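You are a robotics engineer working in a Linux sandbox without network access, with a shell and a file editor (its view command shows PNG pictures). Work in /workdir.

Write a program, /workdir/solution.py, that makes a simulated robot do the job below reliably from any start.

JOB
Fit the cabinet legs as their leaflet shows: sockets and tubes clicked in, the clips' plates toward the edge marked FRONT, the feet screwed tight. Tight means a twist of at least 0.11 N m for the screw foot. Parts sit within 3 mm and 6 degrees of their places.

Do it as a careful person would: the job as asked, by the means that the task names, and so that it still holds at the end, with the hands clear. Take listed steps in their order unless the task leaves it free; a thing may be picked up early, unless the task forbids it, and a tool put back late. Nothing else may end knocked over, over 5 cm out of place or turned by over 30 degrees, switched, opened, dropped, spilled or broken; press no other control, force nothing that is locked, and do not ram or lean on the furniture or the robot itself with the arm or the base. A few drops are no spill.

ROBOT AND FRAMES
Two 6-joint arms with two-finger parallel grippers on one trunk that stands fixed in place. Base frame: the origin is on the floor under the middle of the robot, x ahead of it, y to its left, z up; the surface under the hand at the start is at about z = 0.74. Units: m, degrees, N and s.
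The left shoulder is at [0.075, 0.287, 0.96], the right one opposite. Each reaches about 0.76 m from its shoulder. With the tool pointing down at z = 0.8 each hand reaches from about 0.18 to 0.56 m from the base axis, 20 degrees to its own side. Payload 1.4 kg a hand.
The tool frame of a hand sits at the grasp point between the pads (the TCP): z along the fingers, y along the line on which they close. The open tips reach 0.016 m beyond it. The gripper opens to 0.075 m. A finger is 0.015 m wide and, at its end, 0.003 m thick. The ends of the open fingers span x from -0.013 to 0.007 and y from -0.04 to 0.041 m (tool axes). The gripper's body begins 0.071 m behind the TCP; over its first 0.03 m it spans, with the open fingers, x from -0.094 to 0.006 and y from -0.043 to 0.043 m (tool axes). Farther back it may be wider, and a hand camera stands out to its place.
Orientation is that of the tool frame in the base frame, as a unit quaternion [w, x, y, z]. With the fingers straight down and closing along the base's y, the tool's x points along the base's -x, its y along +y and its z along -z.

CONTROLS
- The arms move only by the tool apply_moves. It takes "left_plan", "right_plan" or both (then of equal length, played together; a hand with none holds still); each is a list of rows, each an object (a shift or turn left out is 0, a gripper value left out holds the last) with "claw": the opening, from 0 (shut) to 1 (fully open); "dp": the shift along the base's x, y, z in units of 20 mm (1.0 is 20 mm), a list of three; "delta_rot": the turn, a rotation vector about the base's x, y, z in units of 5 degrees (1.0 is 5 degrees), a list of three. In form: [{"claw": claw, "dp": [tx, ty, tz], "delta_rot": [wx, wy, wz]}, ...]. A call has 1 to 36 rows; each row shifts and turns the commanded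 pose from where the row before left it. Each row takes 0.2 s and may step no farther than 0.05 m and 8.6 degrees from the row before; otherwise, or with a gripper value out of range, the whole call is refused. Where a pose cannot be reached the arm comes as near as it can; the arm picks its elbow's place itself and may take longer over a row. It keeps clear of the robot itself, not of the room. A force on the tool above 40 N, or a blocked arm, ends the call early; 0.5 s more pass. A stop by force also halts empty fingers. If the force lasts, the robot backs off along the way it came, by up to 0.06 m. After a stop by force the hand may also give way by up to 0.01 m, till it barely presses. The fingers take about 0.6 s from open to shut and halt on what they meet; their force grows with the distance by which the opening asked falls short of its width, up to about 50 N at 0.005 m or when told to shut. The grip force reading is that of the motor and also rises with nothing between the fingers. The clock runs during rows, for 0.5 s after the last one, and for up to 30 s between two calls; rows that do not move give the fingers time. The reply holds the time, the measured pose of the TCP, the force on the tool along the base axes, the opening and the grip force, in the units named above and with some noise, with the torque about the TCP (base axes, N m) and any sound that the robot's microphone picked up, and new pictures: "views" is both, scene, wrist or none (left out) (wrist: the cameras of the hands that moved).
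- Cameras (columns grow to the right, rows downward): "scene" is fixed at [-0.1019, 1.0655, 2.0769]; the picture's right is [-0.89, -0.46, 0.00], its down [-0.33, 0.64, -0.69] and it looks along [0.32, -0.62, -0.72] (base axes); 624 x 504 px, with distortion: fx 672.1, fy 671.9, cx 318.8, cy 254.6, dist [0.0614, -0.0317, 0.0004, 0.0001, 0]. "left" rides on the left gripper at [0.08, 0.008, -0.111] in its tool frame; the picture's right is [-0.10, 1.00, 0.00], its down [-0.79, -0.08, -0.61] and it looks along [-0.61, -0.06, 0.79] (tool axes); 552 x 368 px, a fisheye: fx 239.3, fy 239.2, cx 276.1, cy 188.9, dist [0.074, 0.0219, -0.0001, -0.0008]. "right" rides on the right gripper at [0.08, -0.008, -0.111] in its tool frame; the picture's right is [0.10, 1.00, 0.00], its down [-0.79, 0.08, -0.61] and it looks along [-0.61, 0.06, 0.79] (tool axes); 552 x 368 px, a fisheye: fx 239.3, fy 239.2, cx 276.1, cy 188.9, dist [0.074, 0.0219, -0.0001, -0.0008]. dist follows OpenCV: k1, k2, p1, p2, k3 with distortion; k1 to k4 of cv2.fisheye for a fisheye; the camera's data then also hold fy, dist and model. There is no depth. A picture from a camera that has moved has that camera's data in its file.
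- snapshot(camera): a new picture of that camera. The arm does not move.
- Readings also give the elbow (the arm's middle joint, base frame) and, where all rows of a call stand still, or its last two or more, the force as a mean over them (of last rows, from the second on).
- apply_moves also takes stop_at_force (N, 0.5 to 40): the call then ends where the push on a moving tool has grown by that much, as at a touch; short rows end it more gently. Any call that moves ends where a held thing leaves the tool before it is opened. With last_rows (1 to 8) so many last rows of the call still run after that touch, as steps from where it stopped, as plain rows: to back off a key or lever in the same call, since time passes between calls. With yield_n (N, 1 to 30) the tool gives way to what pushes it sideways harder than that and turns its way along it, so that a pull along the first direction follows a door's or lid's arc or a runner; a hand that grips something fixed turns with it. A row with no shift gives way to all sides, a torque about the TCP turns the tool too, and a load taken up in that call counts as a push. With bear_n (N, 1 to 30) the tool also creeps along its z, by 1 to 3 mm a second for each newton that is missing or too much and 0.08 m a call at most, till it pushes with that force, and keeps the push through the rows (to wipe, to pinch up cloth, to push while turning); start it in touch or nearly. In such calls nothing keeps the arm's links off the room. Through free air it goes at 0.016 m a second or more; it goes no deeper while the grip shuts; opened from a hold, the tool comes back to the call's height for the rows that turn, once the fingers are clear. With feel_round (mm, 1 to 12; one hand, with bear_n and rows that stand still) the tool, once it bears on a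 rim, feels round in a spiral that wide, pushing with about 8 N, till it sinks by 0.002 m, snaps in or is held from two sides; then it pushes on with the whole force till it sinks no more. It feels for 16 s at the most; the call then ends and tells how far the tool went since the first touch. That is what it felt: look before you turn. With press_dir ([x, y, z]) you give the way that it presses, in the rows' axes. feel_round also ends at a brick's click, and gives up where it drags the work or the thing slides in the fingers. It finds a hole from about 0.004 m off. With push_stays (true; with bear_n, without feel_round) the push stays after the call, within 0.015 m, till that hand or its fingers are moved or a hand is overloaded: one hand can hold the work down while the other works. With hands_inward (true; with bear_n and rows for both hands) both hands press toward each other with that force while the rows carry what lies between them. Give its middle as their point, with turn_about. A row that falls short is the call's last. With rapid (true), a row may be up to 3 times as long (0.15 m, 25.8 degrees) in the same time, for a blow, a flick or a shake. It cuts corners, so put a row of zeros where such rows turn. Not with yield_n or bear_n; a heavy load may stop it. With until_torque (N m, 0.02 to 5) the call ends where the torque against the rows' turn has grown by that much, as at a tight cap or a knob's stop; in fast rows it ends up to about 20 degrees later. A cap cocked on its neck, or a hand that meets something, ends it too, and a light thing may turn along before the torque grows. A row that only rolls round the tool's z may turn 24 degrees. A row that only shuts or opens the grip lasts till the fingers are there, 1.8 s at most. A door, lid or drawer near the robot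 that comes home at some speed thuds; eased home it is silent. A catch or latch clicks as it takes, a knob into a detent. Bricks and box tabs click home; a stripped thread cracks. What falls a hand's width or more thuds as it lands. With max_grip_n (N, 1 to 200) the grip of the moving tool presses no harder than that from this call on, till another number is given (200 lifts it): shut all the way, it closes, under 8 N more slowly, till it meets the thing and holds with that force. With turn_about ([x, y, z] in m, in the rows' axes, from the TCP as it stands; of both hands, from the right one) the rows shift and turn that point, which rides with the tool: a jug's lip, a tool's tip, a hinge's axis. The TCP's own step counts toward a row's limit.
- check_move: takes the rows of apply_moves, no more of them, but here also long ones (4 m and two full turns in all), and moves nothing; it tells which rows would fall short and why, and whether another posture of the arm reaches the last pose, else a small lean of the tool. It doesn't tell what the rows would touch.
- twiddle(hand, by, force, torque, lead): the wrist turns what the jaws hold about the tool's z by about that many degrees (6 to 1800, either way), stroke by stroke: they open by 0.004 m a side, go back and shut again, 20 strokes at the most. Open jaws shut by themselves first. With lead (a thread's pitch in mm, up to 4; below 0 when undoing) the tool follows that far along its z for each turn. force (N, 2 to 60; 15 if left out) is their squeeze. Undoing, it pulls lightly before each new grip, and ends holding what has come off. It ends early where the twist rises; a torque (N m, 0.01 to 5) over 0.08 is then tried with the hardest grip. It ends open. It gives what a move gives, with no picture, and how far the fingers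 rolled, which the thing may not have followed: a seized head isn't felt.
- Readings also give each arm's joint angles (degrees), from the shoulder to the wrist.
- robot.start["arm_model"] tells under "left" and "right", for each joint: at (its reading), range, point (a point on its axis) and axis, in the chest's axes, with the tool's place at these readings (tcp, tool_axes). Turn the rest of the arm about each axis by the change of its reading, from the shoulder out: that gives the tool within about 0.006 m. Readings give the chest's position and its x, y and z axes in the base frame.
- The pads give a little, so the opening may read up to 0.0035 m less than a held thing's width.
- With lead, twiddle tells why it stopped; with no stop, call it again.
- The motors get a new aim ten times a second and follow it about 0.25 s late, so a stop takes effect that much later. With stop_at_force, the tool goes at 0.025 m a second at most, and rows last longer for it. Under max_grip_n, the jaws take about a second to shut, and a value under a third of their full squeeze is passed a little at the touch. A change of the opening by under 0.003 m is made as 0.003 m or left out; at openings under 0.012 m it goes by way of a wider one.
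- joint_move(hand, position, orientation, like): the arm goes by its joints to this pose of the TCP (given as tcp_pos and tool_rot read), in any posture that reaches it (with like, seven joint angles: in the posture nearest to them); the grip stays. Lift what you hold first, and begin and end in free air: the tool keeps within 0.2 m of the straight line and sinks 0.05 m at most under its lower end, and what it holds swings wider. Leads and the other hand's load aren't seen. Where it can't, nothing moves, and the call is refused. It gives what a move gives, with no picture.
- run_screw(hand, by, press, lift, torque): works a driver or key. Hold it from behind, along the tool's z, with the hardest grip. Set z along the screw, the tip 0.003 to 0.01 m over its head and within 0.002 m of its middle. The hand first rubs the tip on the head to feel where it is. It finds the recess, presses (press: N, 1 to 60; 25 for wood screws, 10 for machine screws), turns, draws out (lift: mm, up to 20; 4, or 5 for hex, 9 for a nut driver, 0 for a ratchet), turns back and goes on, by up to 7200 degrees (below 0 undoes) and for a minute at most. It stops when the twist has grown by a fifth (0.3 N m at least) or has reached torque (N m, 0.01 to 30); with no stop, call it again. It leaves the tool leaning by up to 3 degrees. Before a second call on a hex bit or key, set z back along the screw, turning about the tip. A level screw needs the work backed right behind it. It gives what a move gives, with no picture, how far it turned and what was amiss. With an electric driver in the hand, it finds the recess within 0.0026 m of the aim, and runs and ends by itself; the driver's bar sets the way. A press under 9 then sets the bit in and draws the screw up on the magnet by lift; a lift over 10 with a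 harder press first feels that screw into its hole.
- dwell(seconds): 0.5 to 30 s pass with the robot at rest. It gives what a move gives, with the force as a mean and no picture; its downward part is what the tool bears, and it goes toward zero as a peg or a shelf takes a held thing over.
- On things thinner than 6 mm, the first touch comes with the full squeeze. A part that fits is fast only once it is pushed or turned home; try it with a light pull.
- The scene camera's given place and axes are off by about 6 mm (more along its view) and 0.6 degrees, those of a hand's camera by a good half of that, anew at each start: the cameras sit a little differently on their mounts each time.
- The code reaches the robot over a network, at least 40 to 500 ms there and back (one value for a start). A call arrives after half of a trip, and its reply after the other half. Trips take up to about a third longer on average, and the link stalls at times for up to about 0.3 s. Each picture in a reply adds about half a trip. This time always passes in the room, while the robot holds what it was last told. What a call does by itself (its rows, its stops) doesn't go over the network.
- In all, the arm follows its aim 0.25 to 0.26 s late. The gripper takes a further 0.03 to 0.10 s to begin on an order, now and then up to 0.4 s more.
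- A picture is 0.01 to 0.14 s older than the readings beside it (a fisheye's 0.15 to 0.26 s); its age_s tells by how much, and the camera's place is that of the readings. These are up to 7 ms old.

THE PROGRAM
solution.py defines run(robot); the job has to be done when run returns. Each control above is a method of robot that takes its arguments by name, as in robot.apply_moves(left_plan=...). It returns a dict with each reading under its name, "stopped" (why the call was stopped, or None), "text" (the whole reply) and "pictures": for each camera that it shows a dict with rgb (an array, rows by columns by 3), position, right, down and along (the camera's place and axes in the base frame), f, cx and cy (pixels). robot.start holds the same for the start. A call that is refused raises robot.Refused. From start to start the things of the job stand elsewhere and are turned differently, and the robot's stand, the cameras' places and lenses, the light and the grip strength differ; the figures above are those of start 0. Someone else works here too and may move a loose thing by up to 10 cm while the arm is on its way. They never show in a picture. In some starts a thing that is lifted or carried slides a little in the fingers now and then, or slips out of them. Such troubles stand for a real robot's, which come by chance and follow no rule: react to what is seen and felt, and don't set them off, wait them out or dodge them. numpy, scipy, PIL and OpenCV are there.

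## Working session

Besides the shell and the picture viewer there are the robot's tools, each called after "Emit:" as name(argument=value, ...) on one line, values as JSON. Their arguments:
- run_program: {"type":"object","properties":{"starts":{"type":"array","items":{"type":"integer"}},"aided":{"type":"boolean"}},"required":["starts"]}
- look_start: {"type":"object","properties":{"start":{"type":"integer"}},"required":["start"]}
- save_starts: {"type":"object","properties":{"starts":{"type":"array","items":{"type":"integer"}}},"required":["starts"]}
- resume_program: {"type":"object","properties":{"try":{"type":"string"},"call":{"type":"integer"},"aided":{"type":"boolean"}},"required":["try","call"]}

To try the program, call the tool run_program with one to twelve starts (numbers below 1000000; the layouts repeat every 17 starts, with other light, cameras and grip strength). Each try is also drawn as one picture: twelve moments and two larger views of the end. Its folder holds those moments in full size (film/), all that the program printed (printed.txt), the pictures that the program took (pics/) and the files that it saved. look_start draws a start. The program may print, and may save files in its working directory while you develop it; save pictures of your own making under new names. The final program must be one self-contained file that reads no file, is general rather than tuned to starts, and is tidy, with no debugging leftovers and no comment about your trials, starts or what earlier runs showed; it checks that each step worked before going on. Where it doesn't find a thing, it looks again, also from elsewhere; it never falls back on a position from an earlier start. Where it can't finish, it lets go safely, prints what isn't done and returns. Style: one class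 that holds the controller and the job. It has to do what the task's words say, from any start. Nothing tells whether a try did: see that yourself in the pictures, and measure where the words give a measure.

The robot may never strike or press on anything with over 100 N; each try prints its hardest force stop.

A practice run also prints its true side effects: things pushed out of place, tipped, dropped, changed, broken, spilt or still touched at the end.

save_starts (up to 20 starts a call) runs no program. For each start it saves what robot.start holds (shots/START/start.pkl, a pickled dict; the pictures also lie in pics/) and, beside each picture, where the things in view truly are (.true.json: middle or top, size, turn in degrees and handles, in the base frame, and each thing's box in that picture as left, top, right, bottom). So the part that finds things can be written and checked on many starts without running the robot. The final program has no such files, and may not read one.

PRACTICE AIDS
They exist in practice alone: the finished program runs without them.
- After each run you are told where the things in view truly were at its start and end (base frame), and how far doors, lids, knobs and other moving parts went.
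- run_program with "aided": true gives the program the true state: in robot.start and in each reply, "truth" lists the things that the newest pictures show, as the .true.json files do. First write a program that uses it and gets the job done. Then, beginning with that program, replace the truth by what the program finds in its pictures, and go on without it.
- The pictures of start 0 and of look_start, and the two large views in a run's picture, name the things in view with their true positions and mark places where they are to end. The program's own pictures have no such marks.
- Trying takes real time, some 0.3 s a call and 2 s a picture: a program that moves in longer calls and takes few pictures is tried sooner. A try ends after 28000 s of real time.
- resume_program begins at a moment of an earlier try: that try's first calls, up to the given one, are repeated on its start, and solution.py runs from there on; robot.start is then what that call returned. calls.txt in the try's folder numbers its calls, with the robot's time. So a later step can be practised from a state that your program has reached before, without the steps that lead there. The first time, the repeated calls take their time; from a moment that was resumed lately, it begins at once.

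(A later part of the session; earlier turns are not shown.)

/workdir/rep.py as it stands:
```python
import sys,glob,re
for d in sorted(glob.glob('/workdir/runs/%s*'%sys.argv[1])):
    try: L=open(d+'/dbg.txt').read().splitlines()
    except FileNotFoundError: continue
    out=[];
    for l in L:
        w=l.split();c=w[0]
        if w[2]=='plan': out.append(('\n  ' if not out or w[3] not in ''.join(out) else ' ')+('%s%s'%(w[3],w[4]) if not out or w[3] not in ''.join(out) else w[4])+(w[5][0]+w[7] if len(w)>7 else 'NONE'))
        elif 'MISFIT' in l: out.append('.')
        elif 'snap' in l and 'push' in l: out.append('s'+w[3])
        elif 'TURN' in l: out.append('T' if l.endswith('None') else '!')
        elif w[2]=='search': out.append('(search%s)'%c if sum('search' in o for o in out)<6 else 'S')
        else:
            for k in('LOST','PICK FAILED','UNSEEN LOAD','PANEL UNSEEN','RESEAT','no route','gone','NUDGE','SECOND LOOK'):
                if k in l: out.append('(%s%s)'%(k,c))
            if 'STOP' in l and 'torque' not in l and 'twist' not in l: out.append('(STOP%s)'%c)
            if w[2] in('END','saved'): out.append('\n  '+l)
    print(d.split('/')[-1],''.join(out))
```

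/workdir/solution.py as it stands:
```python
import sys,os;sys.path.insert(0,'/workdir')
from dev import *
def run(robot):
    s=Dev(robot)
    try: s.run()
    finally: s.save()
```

Emit:
run_program(starts=[62,65,67,68,69,70,71], aided=true)

```text
start 62: the program ran to its end; ended at 2251 s after 1081 calls; force stops 0; side effects: none; picture: runs/034_start62/film.png
truly, at the start (base frame, m): cabinet floor panel middle [0.425, -0.06, 0.749], turned 90.0 degrees; plinth clip middle [0.339, 0.258, 0.751], turned -74.0 degrees; plinth clip middle [0.317, 0.19, 0.751], turned -96.0 degrees; leg socket middle [0.693, 0.268, 0.759], turned -139.0 degrees; leg tube middle [0.52, 0.144, 0.782], turned -95.0 degrees; screw foot middle [0.397, -0.362, 0.766], turned -97.0 degrees; leg socket middle [0.612, -0.403, 0.759], turned -25.0 degrees; leg tube middle [0.495, 0.278, 0.756], turned 103.0 degrees; screw foot middle [0.342, -0.468, 0.759], turned -96.0 degrees; leg socket middle [0.57, 0.231, 0.759], turned -77.0 degrees; leg tube middle [0.42, 0.203, 0.756], turned -122.0 degrees; screw foot middle [0.467, -0.481, 0.759], turned -85.0 degrees; leg socket middle [0.57, -0.311, 0.759], turned -87.0 degrees; leg tube middle [0.431, 0.314, 0.782], turned -100.0 degrees; screw foot middle [0.321, -0.32, 0.759], turned 133.0 degrees; thick pine block middle [0.442, -0.328, 0.753], turned -97.0 degrees
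truly, at the end (base frame, m): cabinet floor panel middle [0.421, -0.061, 0.749], turned 90.0 degrees; plinth clip middle [0.501, 0.064, 0.797], turned 90.0 degrees; plinth clip middle [0.499, -0.186, 0.797], turned 90.0 degrees; leg socket middle [0.348, -0.186, 0.767], turned 90.0 degrees; leg tube middle [0.492, -0.186, 0.805], turned -83.0 degrees; screw foot middle [0.348, -0.185, 0.847], turned -114.0 degrees; leg socket middle [0.492, -0.186, 0.767], turned 90.0 degrees; leg tube middle [0.348, -0.186, 0.805], turned 96.0 degrees; screw foot middle [0.349, 0.064, 0.847], turned -99.0 degrees; leg socket middle [0.493, 0.064, 0.767], turned -90.0 degrees; leg tube middle [0.349, 0.064, 0.805], turned -75.0 degrees; screw foot middle [0.491, -0.186, 0.847], turned -103.0 degrees; leg socket middle [0.349, 0.064, 0.767], turned 0.0 degrees; leg tube middle [0.493, 0.064, 0.805], turned -103.0 degrees; screw foot middle [0.493, 0.064, 0.846], turned -154.0 degrees; green lever breaker middle [0.425, -0.54, 0.778], turned -93.0 degrees
All four legs are fitted and tight.

start 65: the program ran to its end; ended at 1809 s after 933 calls; force stops 0; side effects: none; picture: runs/034_start65/film.png
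truly, at the start (base frame, m): cabinet floor panel middle [0.392, -0.113, 0.749], turned -92.0 degrees; plinth clip middle [0.251, 0.202, 0.751], turned 95.0 degrees; plinth clip middle [0.312, 0.112, 0.751], turned -78.0 degrees; leg socket middle [0.607, 0.243, 0.759], turned -96.0 degrees; leg tube middle [0.469, 0.159, 0.782], turned -121.0 degrees; screw foot middle [0.26, -0.503, 0.759], turned -55.0 degrees; leg socket middle [0.651, -0.334, 0.759], turned -76.0 degrees; leg tube middle [0.454, 0.245, 0.782], turned -81.0 degrees; screw foot middle [0.447, -0.427, 0.766], turned -92.0 degrees; leg socket middle [0.55, 0.115, 0.759], turned -68.0 degrees; leg tube middle [0.457, 0.098, 0.782], turned -81.0 degrees; screw foot middle [0.276, -0.414, 0.759], turned 137.0 degrees; leg socket middle [0.555, -0.353, 0.759], turned -51.0 degrees; leg tube middle [0.372, 0.222, 0.756], turned -32.0 degrees; screw foot middle [0.655, -0.415, 0.759], turned 172.0 degrees; thick pine block middle [0.409, -0.385, 0.753], turned -92.0 degrees
truly, at the end (base frame, m): cabinet floor panel middle [0.391, -0.114, 0.749], turned -92.0 degrees; plinth clip middle [0.308, -0.235, 0.798], turned -93.0 degrees; plinth clip middle [0.318, 0.015, 0.797], turned -92.0 degrees; leg socket middle [0.469, 0.008, 0.767], turned 178.0 degrees; leg tube middle [0.459, -0.241, 0.805], turned 131.0 degrees; screw foot middle [0.469, 0.008, 0.846], turned -71.0 degrees; leg socket middle [0.315, -0.236, 0.767], turned -2.0 degrees; leg tube middle [0.325, 0.014, 0.805], turned -22.0 degrees; screw foot middle [0.325, 0.014, 0.847], turned 102.0 degrees; leg socket middle [0.325, 0.014, 0.767], turned -2.0 degrees; leg tube middle [0.469, 0.008, 0.805], turned -53.0 degrees; screw foot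 middle [0.46, -0.241, 0.847], turned 76.0 degrees; leg socket middle [0.459, -0.241, 0.767], turned -92.0 degrees; leg tube middle [0.316, -0.236, 0.805], turned 102.0 degrees; screw foot middle [0.316, -0.235, 0.847], turned -98.0 degrees; green lever breaker middle [0.375, -0.59, 0.778], turned -93.0 degrees
All four legs are fitted and tight.

start 67: the program ran to its end; ended at 1857 s after 942 calls; force stops 0; side effects: none; picture: runs/034_start67/film.png
truly, at the start (base frame, m): cabinet floor panel middle [0.382, -0.05, 0.749], turned 90.0 degrees; plinth clip middle [0.267, 0.292, 0.751], turned -58.0 degrees; plinth clip middle [0.228, 0.206, 0.751], turned -91.0 degrees; leg socket middle [0.518, 0.273, 0.759], turned -102.0 degrees; leg tube middle [0.392, 0.169, 0.782], turned -89.0 degrees; screw foot middle [0.209, -0.293, 0.759], turned 35.0 degrees; leg socket middle [0.479, -0.476, 0.759], turned -86.0 degrees; leg tube middle [0.412, 0.268, 0.756], turned -80.0 degrees; screw foot middle [0.265, -0.437, 0.759], turned -73.0 degrees; leg socket middle [0.525, 0.182, 0.759], turned -67.0 degrees; leg tube middle [0.316, 0.16, 0.782], turned -79.0 degrees; screw foot middle [0.576, -0.378, 0.759], turned -171.0 degrees; leg socket middle [0.588, -0.275, 0.759], turned -99.0 degrees; leg tube middle [0.34, 0.293, 0.782], turned -71.0 degrees; screw foot middle [0.5, -0.282, 0.759], turned -27.0 degrees; thick pine block middle [0.345, -0.33, 0.753], turned -90.0 degrees
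truly, at the end (base frame, m): cabinet floor panel middle [0.382, -0.051, 0.749], turned 90.0 degrees; plinth clip middle [0.462, 0.075, 0.798], turned 91.0 degrees; plinth clip middle [0.461, -0.176, 0.797], turned 90.0 degrees; leg socket middle [0.454, 0.074, 0.768], turned 0.0 degrees; leg tube middle [0.31, -0.175, 0.805], turned -29.0 degrees; screw foot middle [0.31, -0.174, 0.847], turned 141.0 degrees; leg socket middle [0.453, -0.176, 0.767], turned 90.0 degrees; leg tube middle [0.31, 0.075, 0.805], turned 151.0 degrees; screw foot middle [0.453, -0.176, 0.847], turned 77.0 degrees; leg socket middle [0.309, -0.175, 0.768], turned -90.0 degrees; leg tube middle [0.453, -0.176, 0.805], turned -64.0 degrees; screw foot middle [0.31, 0.075, 0.847], turned -51.0 degrees; leg socket middle [0.31, 0.075, 0.767], turned -90.0 degrees; leg tube middle [0.454, 0.075, 0.805], turned -10.0 degrees; screw foot middle [0.454, 0.075, 0.847], turned 78.0 degrees; green lever breaker middle [0.325, -0.54, 0.778], turned -93.0 degrees
All four legs are fitted and tight.

start 68: the program ran to its end; ended at 2130 s after 1134 calls; force stops 0; side effects: none; picture: runs/034_start68/film.png
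truly, at the start (base frame, m): cabinet floor panel middle [0.422, -0.001, 0.749], turned -101.0 degrees; plinth clip middle [0.289, 0.318, 0.751], turned 157.0 degrees; plinth clip middle [0.277, 0.241, 0.751], turned -96.0 degrees; leg socket middle [0.58, 0.339, 0.759], turned -115.0 degrees; leg tube middle [0.445, 0.237, 0.782], turned -73.0 degrees; screw foot middle [0.278, -0.299, 0.759], turned -65.0 degrees; leg socket middle [0.634, -0.274, 0.759], turned -96.0 degrees; leg tube middle [0.454, 0.308, 0.782], turned -85.0 degrees; screw foot middle [0.537, -0.353, 0.759], turned 65.0 degrees; leg socket middle [0.568, 0.247, 0.759], turned -81.0 degrees; leg tube middle [0.373, 0.271, 0.782], turned -88.0 degrees; screw foot middle [0.549, -0.438, 0.759], turned -87.0 degrees; leg socket middle [0.521, -0.259, 0.759], turned 128.0 degrees; leg tube middle [0.368, 0.341, 0.782], turned -71.0 degrees; screw foot middle [0.418, -0.415, 0.759], turned 55.0 degrees; thick pine block middle [0.395, -0.28, 0.753], turned -90.0 degrees
truly, at the end (base frame, m): cabinet floor panel middle [0.421, -0.001, 0.749], turned -101.0 degrees; plinth clip middle [0.367, 0.137, 0.797], turned -101.0 degrees; plinth clip middle [0.321, -0.109, 0.797], turned -101.0 degrees; leg socket middle [0.328, -0.111, 0.767], turned 79.0 degrees; leg tube middle [0.47, -0.137, 0.805], turned -54.0 degrees; screw foot middle [0.374, 0.136, 0.847], turned -120.0 degrees; leg socket middle [0.374, 0.135, 0.767], turned -11.0 degrees; leg tube middle [0.329, -0.111, 0.805], turned -144.0 degrees; screw foot middle [0.47, -0.137, 0.846], turned 84.0 degrees; leg socket middle [0.516, 0.109, 0.767], turned -101.0 degrees; leg tube middle [0.516, 0.109, 0.805], turned -99.0 degrees; screw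 foot middle [0.329, -0.11, 0.847], turned -37.0 degrees; leg socket middle [0.47, -0.137, 0.767], turned 169.0 degrees; leg tube middle [0.374, 0.136, 0.805], turned -21.0 degrees; screw foot middle [0.516, 0.109, 0.846], turned 90.0 degrees; green lever breaker middle [0.375, -0.49, 0.778], turned -93.0 degrees
All four legs are fitted and tight.

start 69: the program ran to its end; ended at 2051 s after 862 calls; force stops 0; side effects: none; picture: runs/034_start69/film.png
truly, at the start (base frame, m): cabinet floor panel middle [0.417, -0.089, 0.749], turned -87.0 degrees; plinth clip middle [0.295, 0.212, 0.751], turned -85.0 degrees; plinth clip middle [0.274, 0.149, 0.751], turned -97.0 degrees; leg socket middle [0.544, 0.226, 0.759], turned -81.0 degrees; leg tube middle [0.458, 0.151, 0.756], turned 69.0 degrees; screw foot middle [0.639, -0.388, 0.759], turned -161.0 degrees; leg socket middle [0.53, -0.432, 0.759], turned -87.0 degrees; leg tube middle [0.458, 0.224, 0.782], turned -116.0 degrees; screw foot middle [0.514, -0.521, 0.759], turned -59.0 degrees; leg socket middle [0.548, 0.137, 0.759], turned -78.0 degrees; leg tube middle [0.378, 0.139, 0.782], turned -76.0 degrees; screw foot middle [0.287, -0.324, 0.759], turned 110.0 degrees; leg socket middle [0.527, -0.341, 0.759], turned -64.0 degrees; leg tube middle [0.361, 0.21, 0.756], turned -124.0 degrees; screw foot middle [0.277, -0.442, 0.759], turned -87.0 degrees; thick pine block middle [0.395, -0.38, 0.753], turned -90.0 degrees
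truly, at the end (base frame, m): cabinet floor panel middle [0.417, -0.09, 0.749], turned -87.0 degrees; plinth clip middle [0.331, 0.03, 0.797], turned -87.0 degrees; plinth clip middle [0.345, -0.219, 0.797], turned -87.0 degrees; leg socket middle [0.483, 0.039, 0.767], turned -177.0 degrees; leg tube middle [0.339, 0.031, 0.805], turned -32.0 degrees; screw foot middle [0.339, 0.03, 0.847], turned 173.0 degrees; leg socket middle [0.496, -0.21, 0.767], turned -87.0 degrees; leg tube middle [0.482, 0.039, 0.805], turned -37.0 degrees; screw foot middle [0.482, 0.039, 0.847], turned 19.0 degrees; leg socket middle [0.339, 0.031, 0.767], turned 93.0 degrees; leg tube middle [0.496, -0.21, 0.805], turned -72.0 degrees; screw foot middle [0.496, -0.21, 0.846], turned 128.0 degrees; leg socket middle [0.353, -0.218, 0.767], turned 93.0 degrees; leg tube middle [0.353, -0.218, 0.805], turned 115.0 degrees; screw foot middle [0.353, -0.218, 0.846], turned 22.0 degrees; green lever breaker middle [0.375, -0.59, 0.778], turned -93.0 degrees
All four legs are fitted and tight.

start 70: the program ran to its end; ended at 1952 s after 904 calls; force stops 0; side effects: none; picture: runs/034_start70/film.png
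truly, at the start (base frame, m): cabinet floor panel middle [0.329, -0.097, 0.749], turned -97.0 degrees; plinth clip middle [0.24, 0.226, 0.751], turned 179.0 degrees; plinth clip middle [0.224, 0.127, 0.751], turned -93.0 degrees; leg socket middle [0.483, 0.23, 0.759], turned -112.0 degrees; leg tube middle [0.388, 0.132, 0.782], turned -72.0 degrees; screw foot middle [0.203, -0.44, 0.759], turned -152.0 degrees; leg socket middle [0.526, -0.509, 0.759], turned 123.0 degrees; leg tube middle [0.4, 0.235, 0.756], turned 159.0 degrees; screw foot middle [0.371, -0.528, 0.759], turned 133.0 degrees; leg socket middle [0.515, 0.068, 0.759], turned -87.0 degrees; leg tube middle [0.313, 0.133, 0.782], turned -85.0 degrees; screw foot middle [0.262, -0.4, 0.757], turned 17.0 degrees; leg socket middle [0.48, -0.345, 0.759], turned -74.0 degrees; leg tube middle [0.325, 0.225, 0.782], turned -90.0 degrees; screw foot middle [0.524, -0.25, 0.759], turned -79.0 degrees; thick pine block middle [0.345, -0.38, 0.753], turned -90.0 degrees
truly, at the end (base frame, m): cabinet floor panel middle [0.327, -0.095, 0.749], turned -97.0 degrees; plinth clip middle [0.265, 0.039, 0.797], turned -98.0 degrees; plinth clip middle [0.234, -0.209, 0.798], turned -97.0 degrees; leg socket middle [0.272, 0.038, 0.767], turned 173.0 degrees; leg tube middle [0.272, 0.038, 0.805], turned -5.0 degrees; screw foot middle [0.272, 0.039, 0.846], turned 95.0 degrees; leg socket middle [0.415, 0.02, 0.767], turned -97.0 degrees; leg tube middle [0.242, -0.21, 0.805], turned 122.0 degrees; screw foot middle [0.415, 0.02, 0.846], turned 80.0 degrees; leg socket middle [0.241, -0.21, 0.767], turned 173.0 degrees; leg tube middle [0.384, -0.228, 0.805], turned -63.0 degrees; screw foot middle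 [0.242, -0.21, 0.847], turned 34.0 degrees; leg socket middle [0.384, -0.228, 0.767], turned 173.0 degrees; leg tube middle [0.415, 0.02, 0.805], turned -82.0 degrees; screw foot middle [0.384, -0.228, 0.846], turned -71.0 degrees; thick pine block middle [0.345, -0.38, 0.753], turned -90.0 degrees
All four legs are fitted and tight.

start 71: the program ran to its end; ended at 2389 s after 1211 calls; force stops 0; side effects: none; picture: runs/034_start71/film.png
truly, at the start (base frame, m): cabinet floor panel middle [0.439, -0.005, 0.749], turned 96.0 degrees; plinth clip middle [0.26, 0.343, 0.751], turned -76.0 degrees; plinth clip middle [0.273, 0.259, 0.751], turned -118.0 degrees; leg socket middle [0.545, 0.33, 0.759], turned -48.0 degrees; leg tube middle [0.447, 0.234, 0.756], turned 138.0 degrees; screw foot middle [0.392, -0.42, 0.759], turned 3.0 degrees; leg socket middle [0.528, -0.339, 0.759], turned -80.0 degrees; leg tube middle [0.432, 0.327, 0.782], turned -75.0 degrees; screw foot middle [0.642, -0.386, 0.759], turned 179.0 degrees; leg socket middle [0.585, 0.233, 0.759], turned -91.0 degrees; leg tube middle [0.376, 0.233, 0.782], turned -73.0 degrees; screw foot middle [0.329, -0.343, 0.76], turned 49.0 degrees; leg socket middle [0.578, -0.254, 0.759], turned -75.0 degrees; leg tube middle [0.369, 0.34, 0.782], turned -87.0 degrees; screw foot middle [0.42, -0.231, 0.766], turned -77.0 degrees; green lever breaker middle [0.375, -0.49, 0.778], turned -93.0 degrees
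truly, at the end (base frame, m): cabinet floor panel middle [0.437, -0.006, 0.749], turned 96.0 degrees; plinth clip middle [0.502, 0.127, 0.797], turned 96.0 degrees; plinth clip middle [0.528, -0.122, 0.797], turned 96.0 degrees; leg socket middle [0.351, 0.111, 0.767], turned -84.0 degrees; leg tube middle [0.351, 0.111, 0.805], turned 42.0 degrees; screw foot middle [0.521, -0.123, 0.846], turned 39.0 degrees; leg socket middle [0.521, -0.123, 0.767], turned -174.0 degrees; leg tube middle [0.521, -0.123, 0.805], turned -24.0 degrees; screw foot middle [0.351, 0.11, 0.847], turned -158.0 degrees; leg socket middle [0.495, 0.126, 0.767], turned -84.0 degrees; leg tube middle [0.378, -0.138, 0.805], turned -112.0 degrees; screw foot middle [0.495, 0.126, 0.846], turned 26.0 degrees; leg socket middle [0.378, -0.138, 0.767], turned 6.0 degrees; leg tube middle [0.495, 0.126, 0.805], turned -50.0 degrees; screw foot middle [0.378, -0.138, 0.846], turned 68.0 degrees; green lever breaker middle [0.375, -0.49, 0.778], turned -93.0 degrees
All four legs are fitted and tight.
```

```bash
cd /workdir && cp -r src src_034 && python3 rep.py 034 | cut -c1-900
```

```text
034_start62 
  socket1l30....(SECOND LOOK#142)(PANEL UNSEEN#143)(search#157)..(RESEAT#183).s18 0r30.s12 3r30..s12 2l50 2r30...s12
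  tube1l20.s18 0l-0 0r10.s12 3l-90 3l60 3l10.s12 2r-60 2r10..s12
  clip1l-10...... 0l-0 0r10...
  foot1r30.TTTTTTTTTTT!! 0r10.TTTTTT!! 3r10..TTTTTT!! 2r10.TTTTTT!!
  #1081 2251s END {'socket': [], 'tube': [], 'clip': [], 'foot': []}
  #1081 2251s saved state cpu 185 real 2494
034_start65 
  socket2l30..s12 3r30.s18 0l30..s12 1r40.s12
  tube2l-0..s18 3l-0 3r10.s12 0l10..s18 1l-50 1r10.s12
  clip0l10..... 1l-0 1r10.....
  foot2r20.TTTTTTTTTTTT!! 3r10.TTTTTT!! 0r-0.TTTTTT!! 1r40 1r10.TTTTTT!!
  #933 1809s END {'socket': [], 'tube': [], 'clip': [], 'foot': []}
  #933 1809s saved state cpu 173 real 2047
034_start67 
  socket0r30..s12 1l30..s12 2l30.s18 3r20.s18
  tube0r20.s18 1l10.s24 2l20..s18 3l-40 3r10..s24
  clip1l10.... 0l-0 0r10..
  foot1r30.TTTTTTT!! 0r10.TTTTTT!! 3r20.TTTTTT!! 2r-10.TTTTTT!!
  #942 1857s END {'socket': [], 'tube': [], 'clip': [], 'foot': []}
  #942 1857s saved state cpu 176 real 2182
034_start68 
  socket2l30(SECOND LOOK#87)(search#100) 2l30.s12 3r30..(RESEAT#160).s12 0r30...(RESEAT#208).s6 1l40..(RESEAT#243).s12
  tube2l20.s18 3l-0 3r10.s12 0l10.s18 1l20(SECOND LOOK#355)(UNSEEN LOAD#356)(search#371) 1l10(SECOND LOOK#380)(UNSEEN LOAD#381)(search#396) 1l10.s18
  clip0l10.... 1l10.............. 1r10...
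  foot2r-0 2l20.TTTTTTTTTTTT!! 3r10.TTTTTTT!! 0r30.TTTTTT!! 1r-0.TTTTTT!!
  #1134 2130s END {'socket': [], 'tube': [], 'clip': [], 'foot': []}
  #1134 2130s saved state cpu 204 real 2388
034_start69 
  socket3r30.s12 2l30.s12 1r30..s12 0l30...s12
  tube3r30.s12 2l-0.s18 1l50 1r10.s12 0r-60(SECOND LOOK#292)(UNSEEN LOAD#293)(search#309) 0l-60 0r10.s18
  clip1r-0.... 0l10...
  foot3r10.TTTTTTT!! 2r30..TTTTTTTTTTT!! 1r10.TTTTTT!! 0r30.TTTTTT!!
  #862 2051s END {'socket': [], 'tube': [], 'clip': [], 'foot': []}
  #862 2051s saved state cpu 172 real 2291
034_start70 
  socket2r30. 3r30..s18 0l30..s18 1l30.s12
  tube2l10.s18 3r10.s12 0l10.s18 1l110 1r-40 1r10..s6
  clip0l10.......... 1l-10 1r10...
  foot2r10..TTTTTTT!! 3r-0.TTTTTT!! 0r-10.TTTTTT!! 1r-50 1r10.TTTTTT!!
  #904 1952s END {'socket': [], 'tube': [], 'clip': [], 'foot': []}
  #904 1952s saved state cpu 182 real 2247
034_start71 
  socket0r30...s12 1l30.s18 2r30(SECOND LOOK#159)(search#172) 2r30.s6 3l30...s18
  tube0l-0 0r20...............s12 1l10.s18 2l30.s12 3l120 3r-60 3l10.s12
  clip0l-0 0r20................ 1l-10..
  foot0r20.TTTTTTTTTTTT!! 1r-0 1l10.TTTTTTTT!! 2r-0.TTTTTT!! 3r30..TTTTTT!!
  #1211 2389s END {'socket': [], 'tube': [], 'clip': [], 'foot': []}
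  #1211 2389s saved state cpu 190 real 2766
```

```bash
cd /workdir && ls && cat build.py && wc -l src/*.py
```

```text
__pycache__
a.txt
b.txt
build.py
cal.pkl
cal1.py
cal2.py
cal3.py
cal4.py
cal5.py
cal6.py
col1.py
col2.py
col3.py
core0.py
core1.py
cv1.py
d1.py
d2.py
d3.py
d4.py
d5.py
d6.py
dev.py
dims.py
dims2.py
drv_full.py
ed.py
fake.py
full.py
grip1.py
hist.py
holes.py
k1.py
kin.py
lib.py
mis.py
mon.log
mon.sh
mont.py
moved.py
p1.py
p2.py
p3.py
p4.py
p5.py
p6.py
p7.py
pics
prep_sets.py
rep.py
runs
rv.py
seg.py
selfc.py
sets
shots
solution.py
src
src_028
src_033
src_034
st1.py
st2.py
st3.py
st4.py
st5.py
st6.py
st7.py
start0
sup.py
t1.py
tab.py
import glob,re,sys
def build(final):
    out=''
    for f in ['geo','shape','model','colour']:
        try: s=open(f'/workdir/src/{f}.py').read()
        except FileNotFoundError: continue
        out+=re.sub(r'^from src\.\w+ import \*\n','',s)
    for i,f in enumerate(sorted(glob.glob('/workdir/src/c[0-9]*.py'))):
        s=re.sub(r'^from src\.\w+ import \*\n','',open(f).read())
        out+=s if i==0 else s.split('class LegFitter:\n',1)[1]
    if final: out=''.join(l for l in out.splitlines(True) if not l.rstrip().endswith('# DBG'))
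    return out
open('/workdir/full.py','w').write(build(False))
if 'final' in sys.argv: open('/workdir/solution.py','w').write(build(True))
   277 src/c1_motion.py
   218 src/c2_sight.py
   276 src/c3_find.py
   151 src/c4_plan.py
   538 src/c5_handle.py
    23 src/colour.py
   254 src/geo.py
   167 src/model.py
   103 src/shape.py
  2007 total
```

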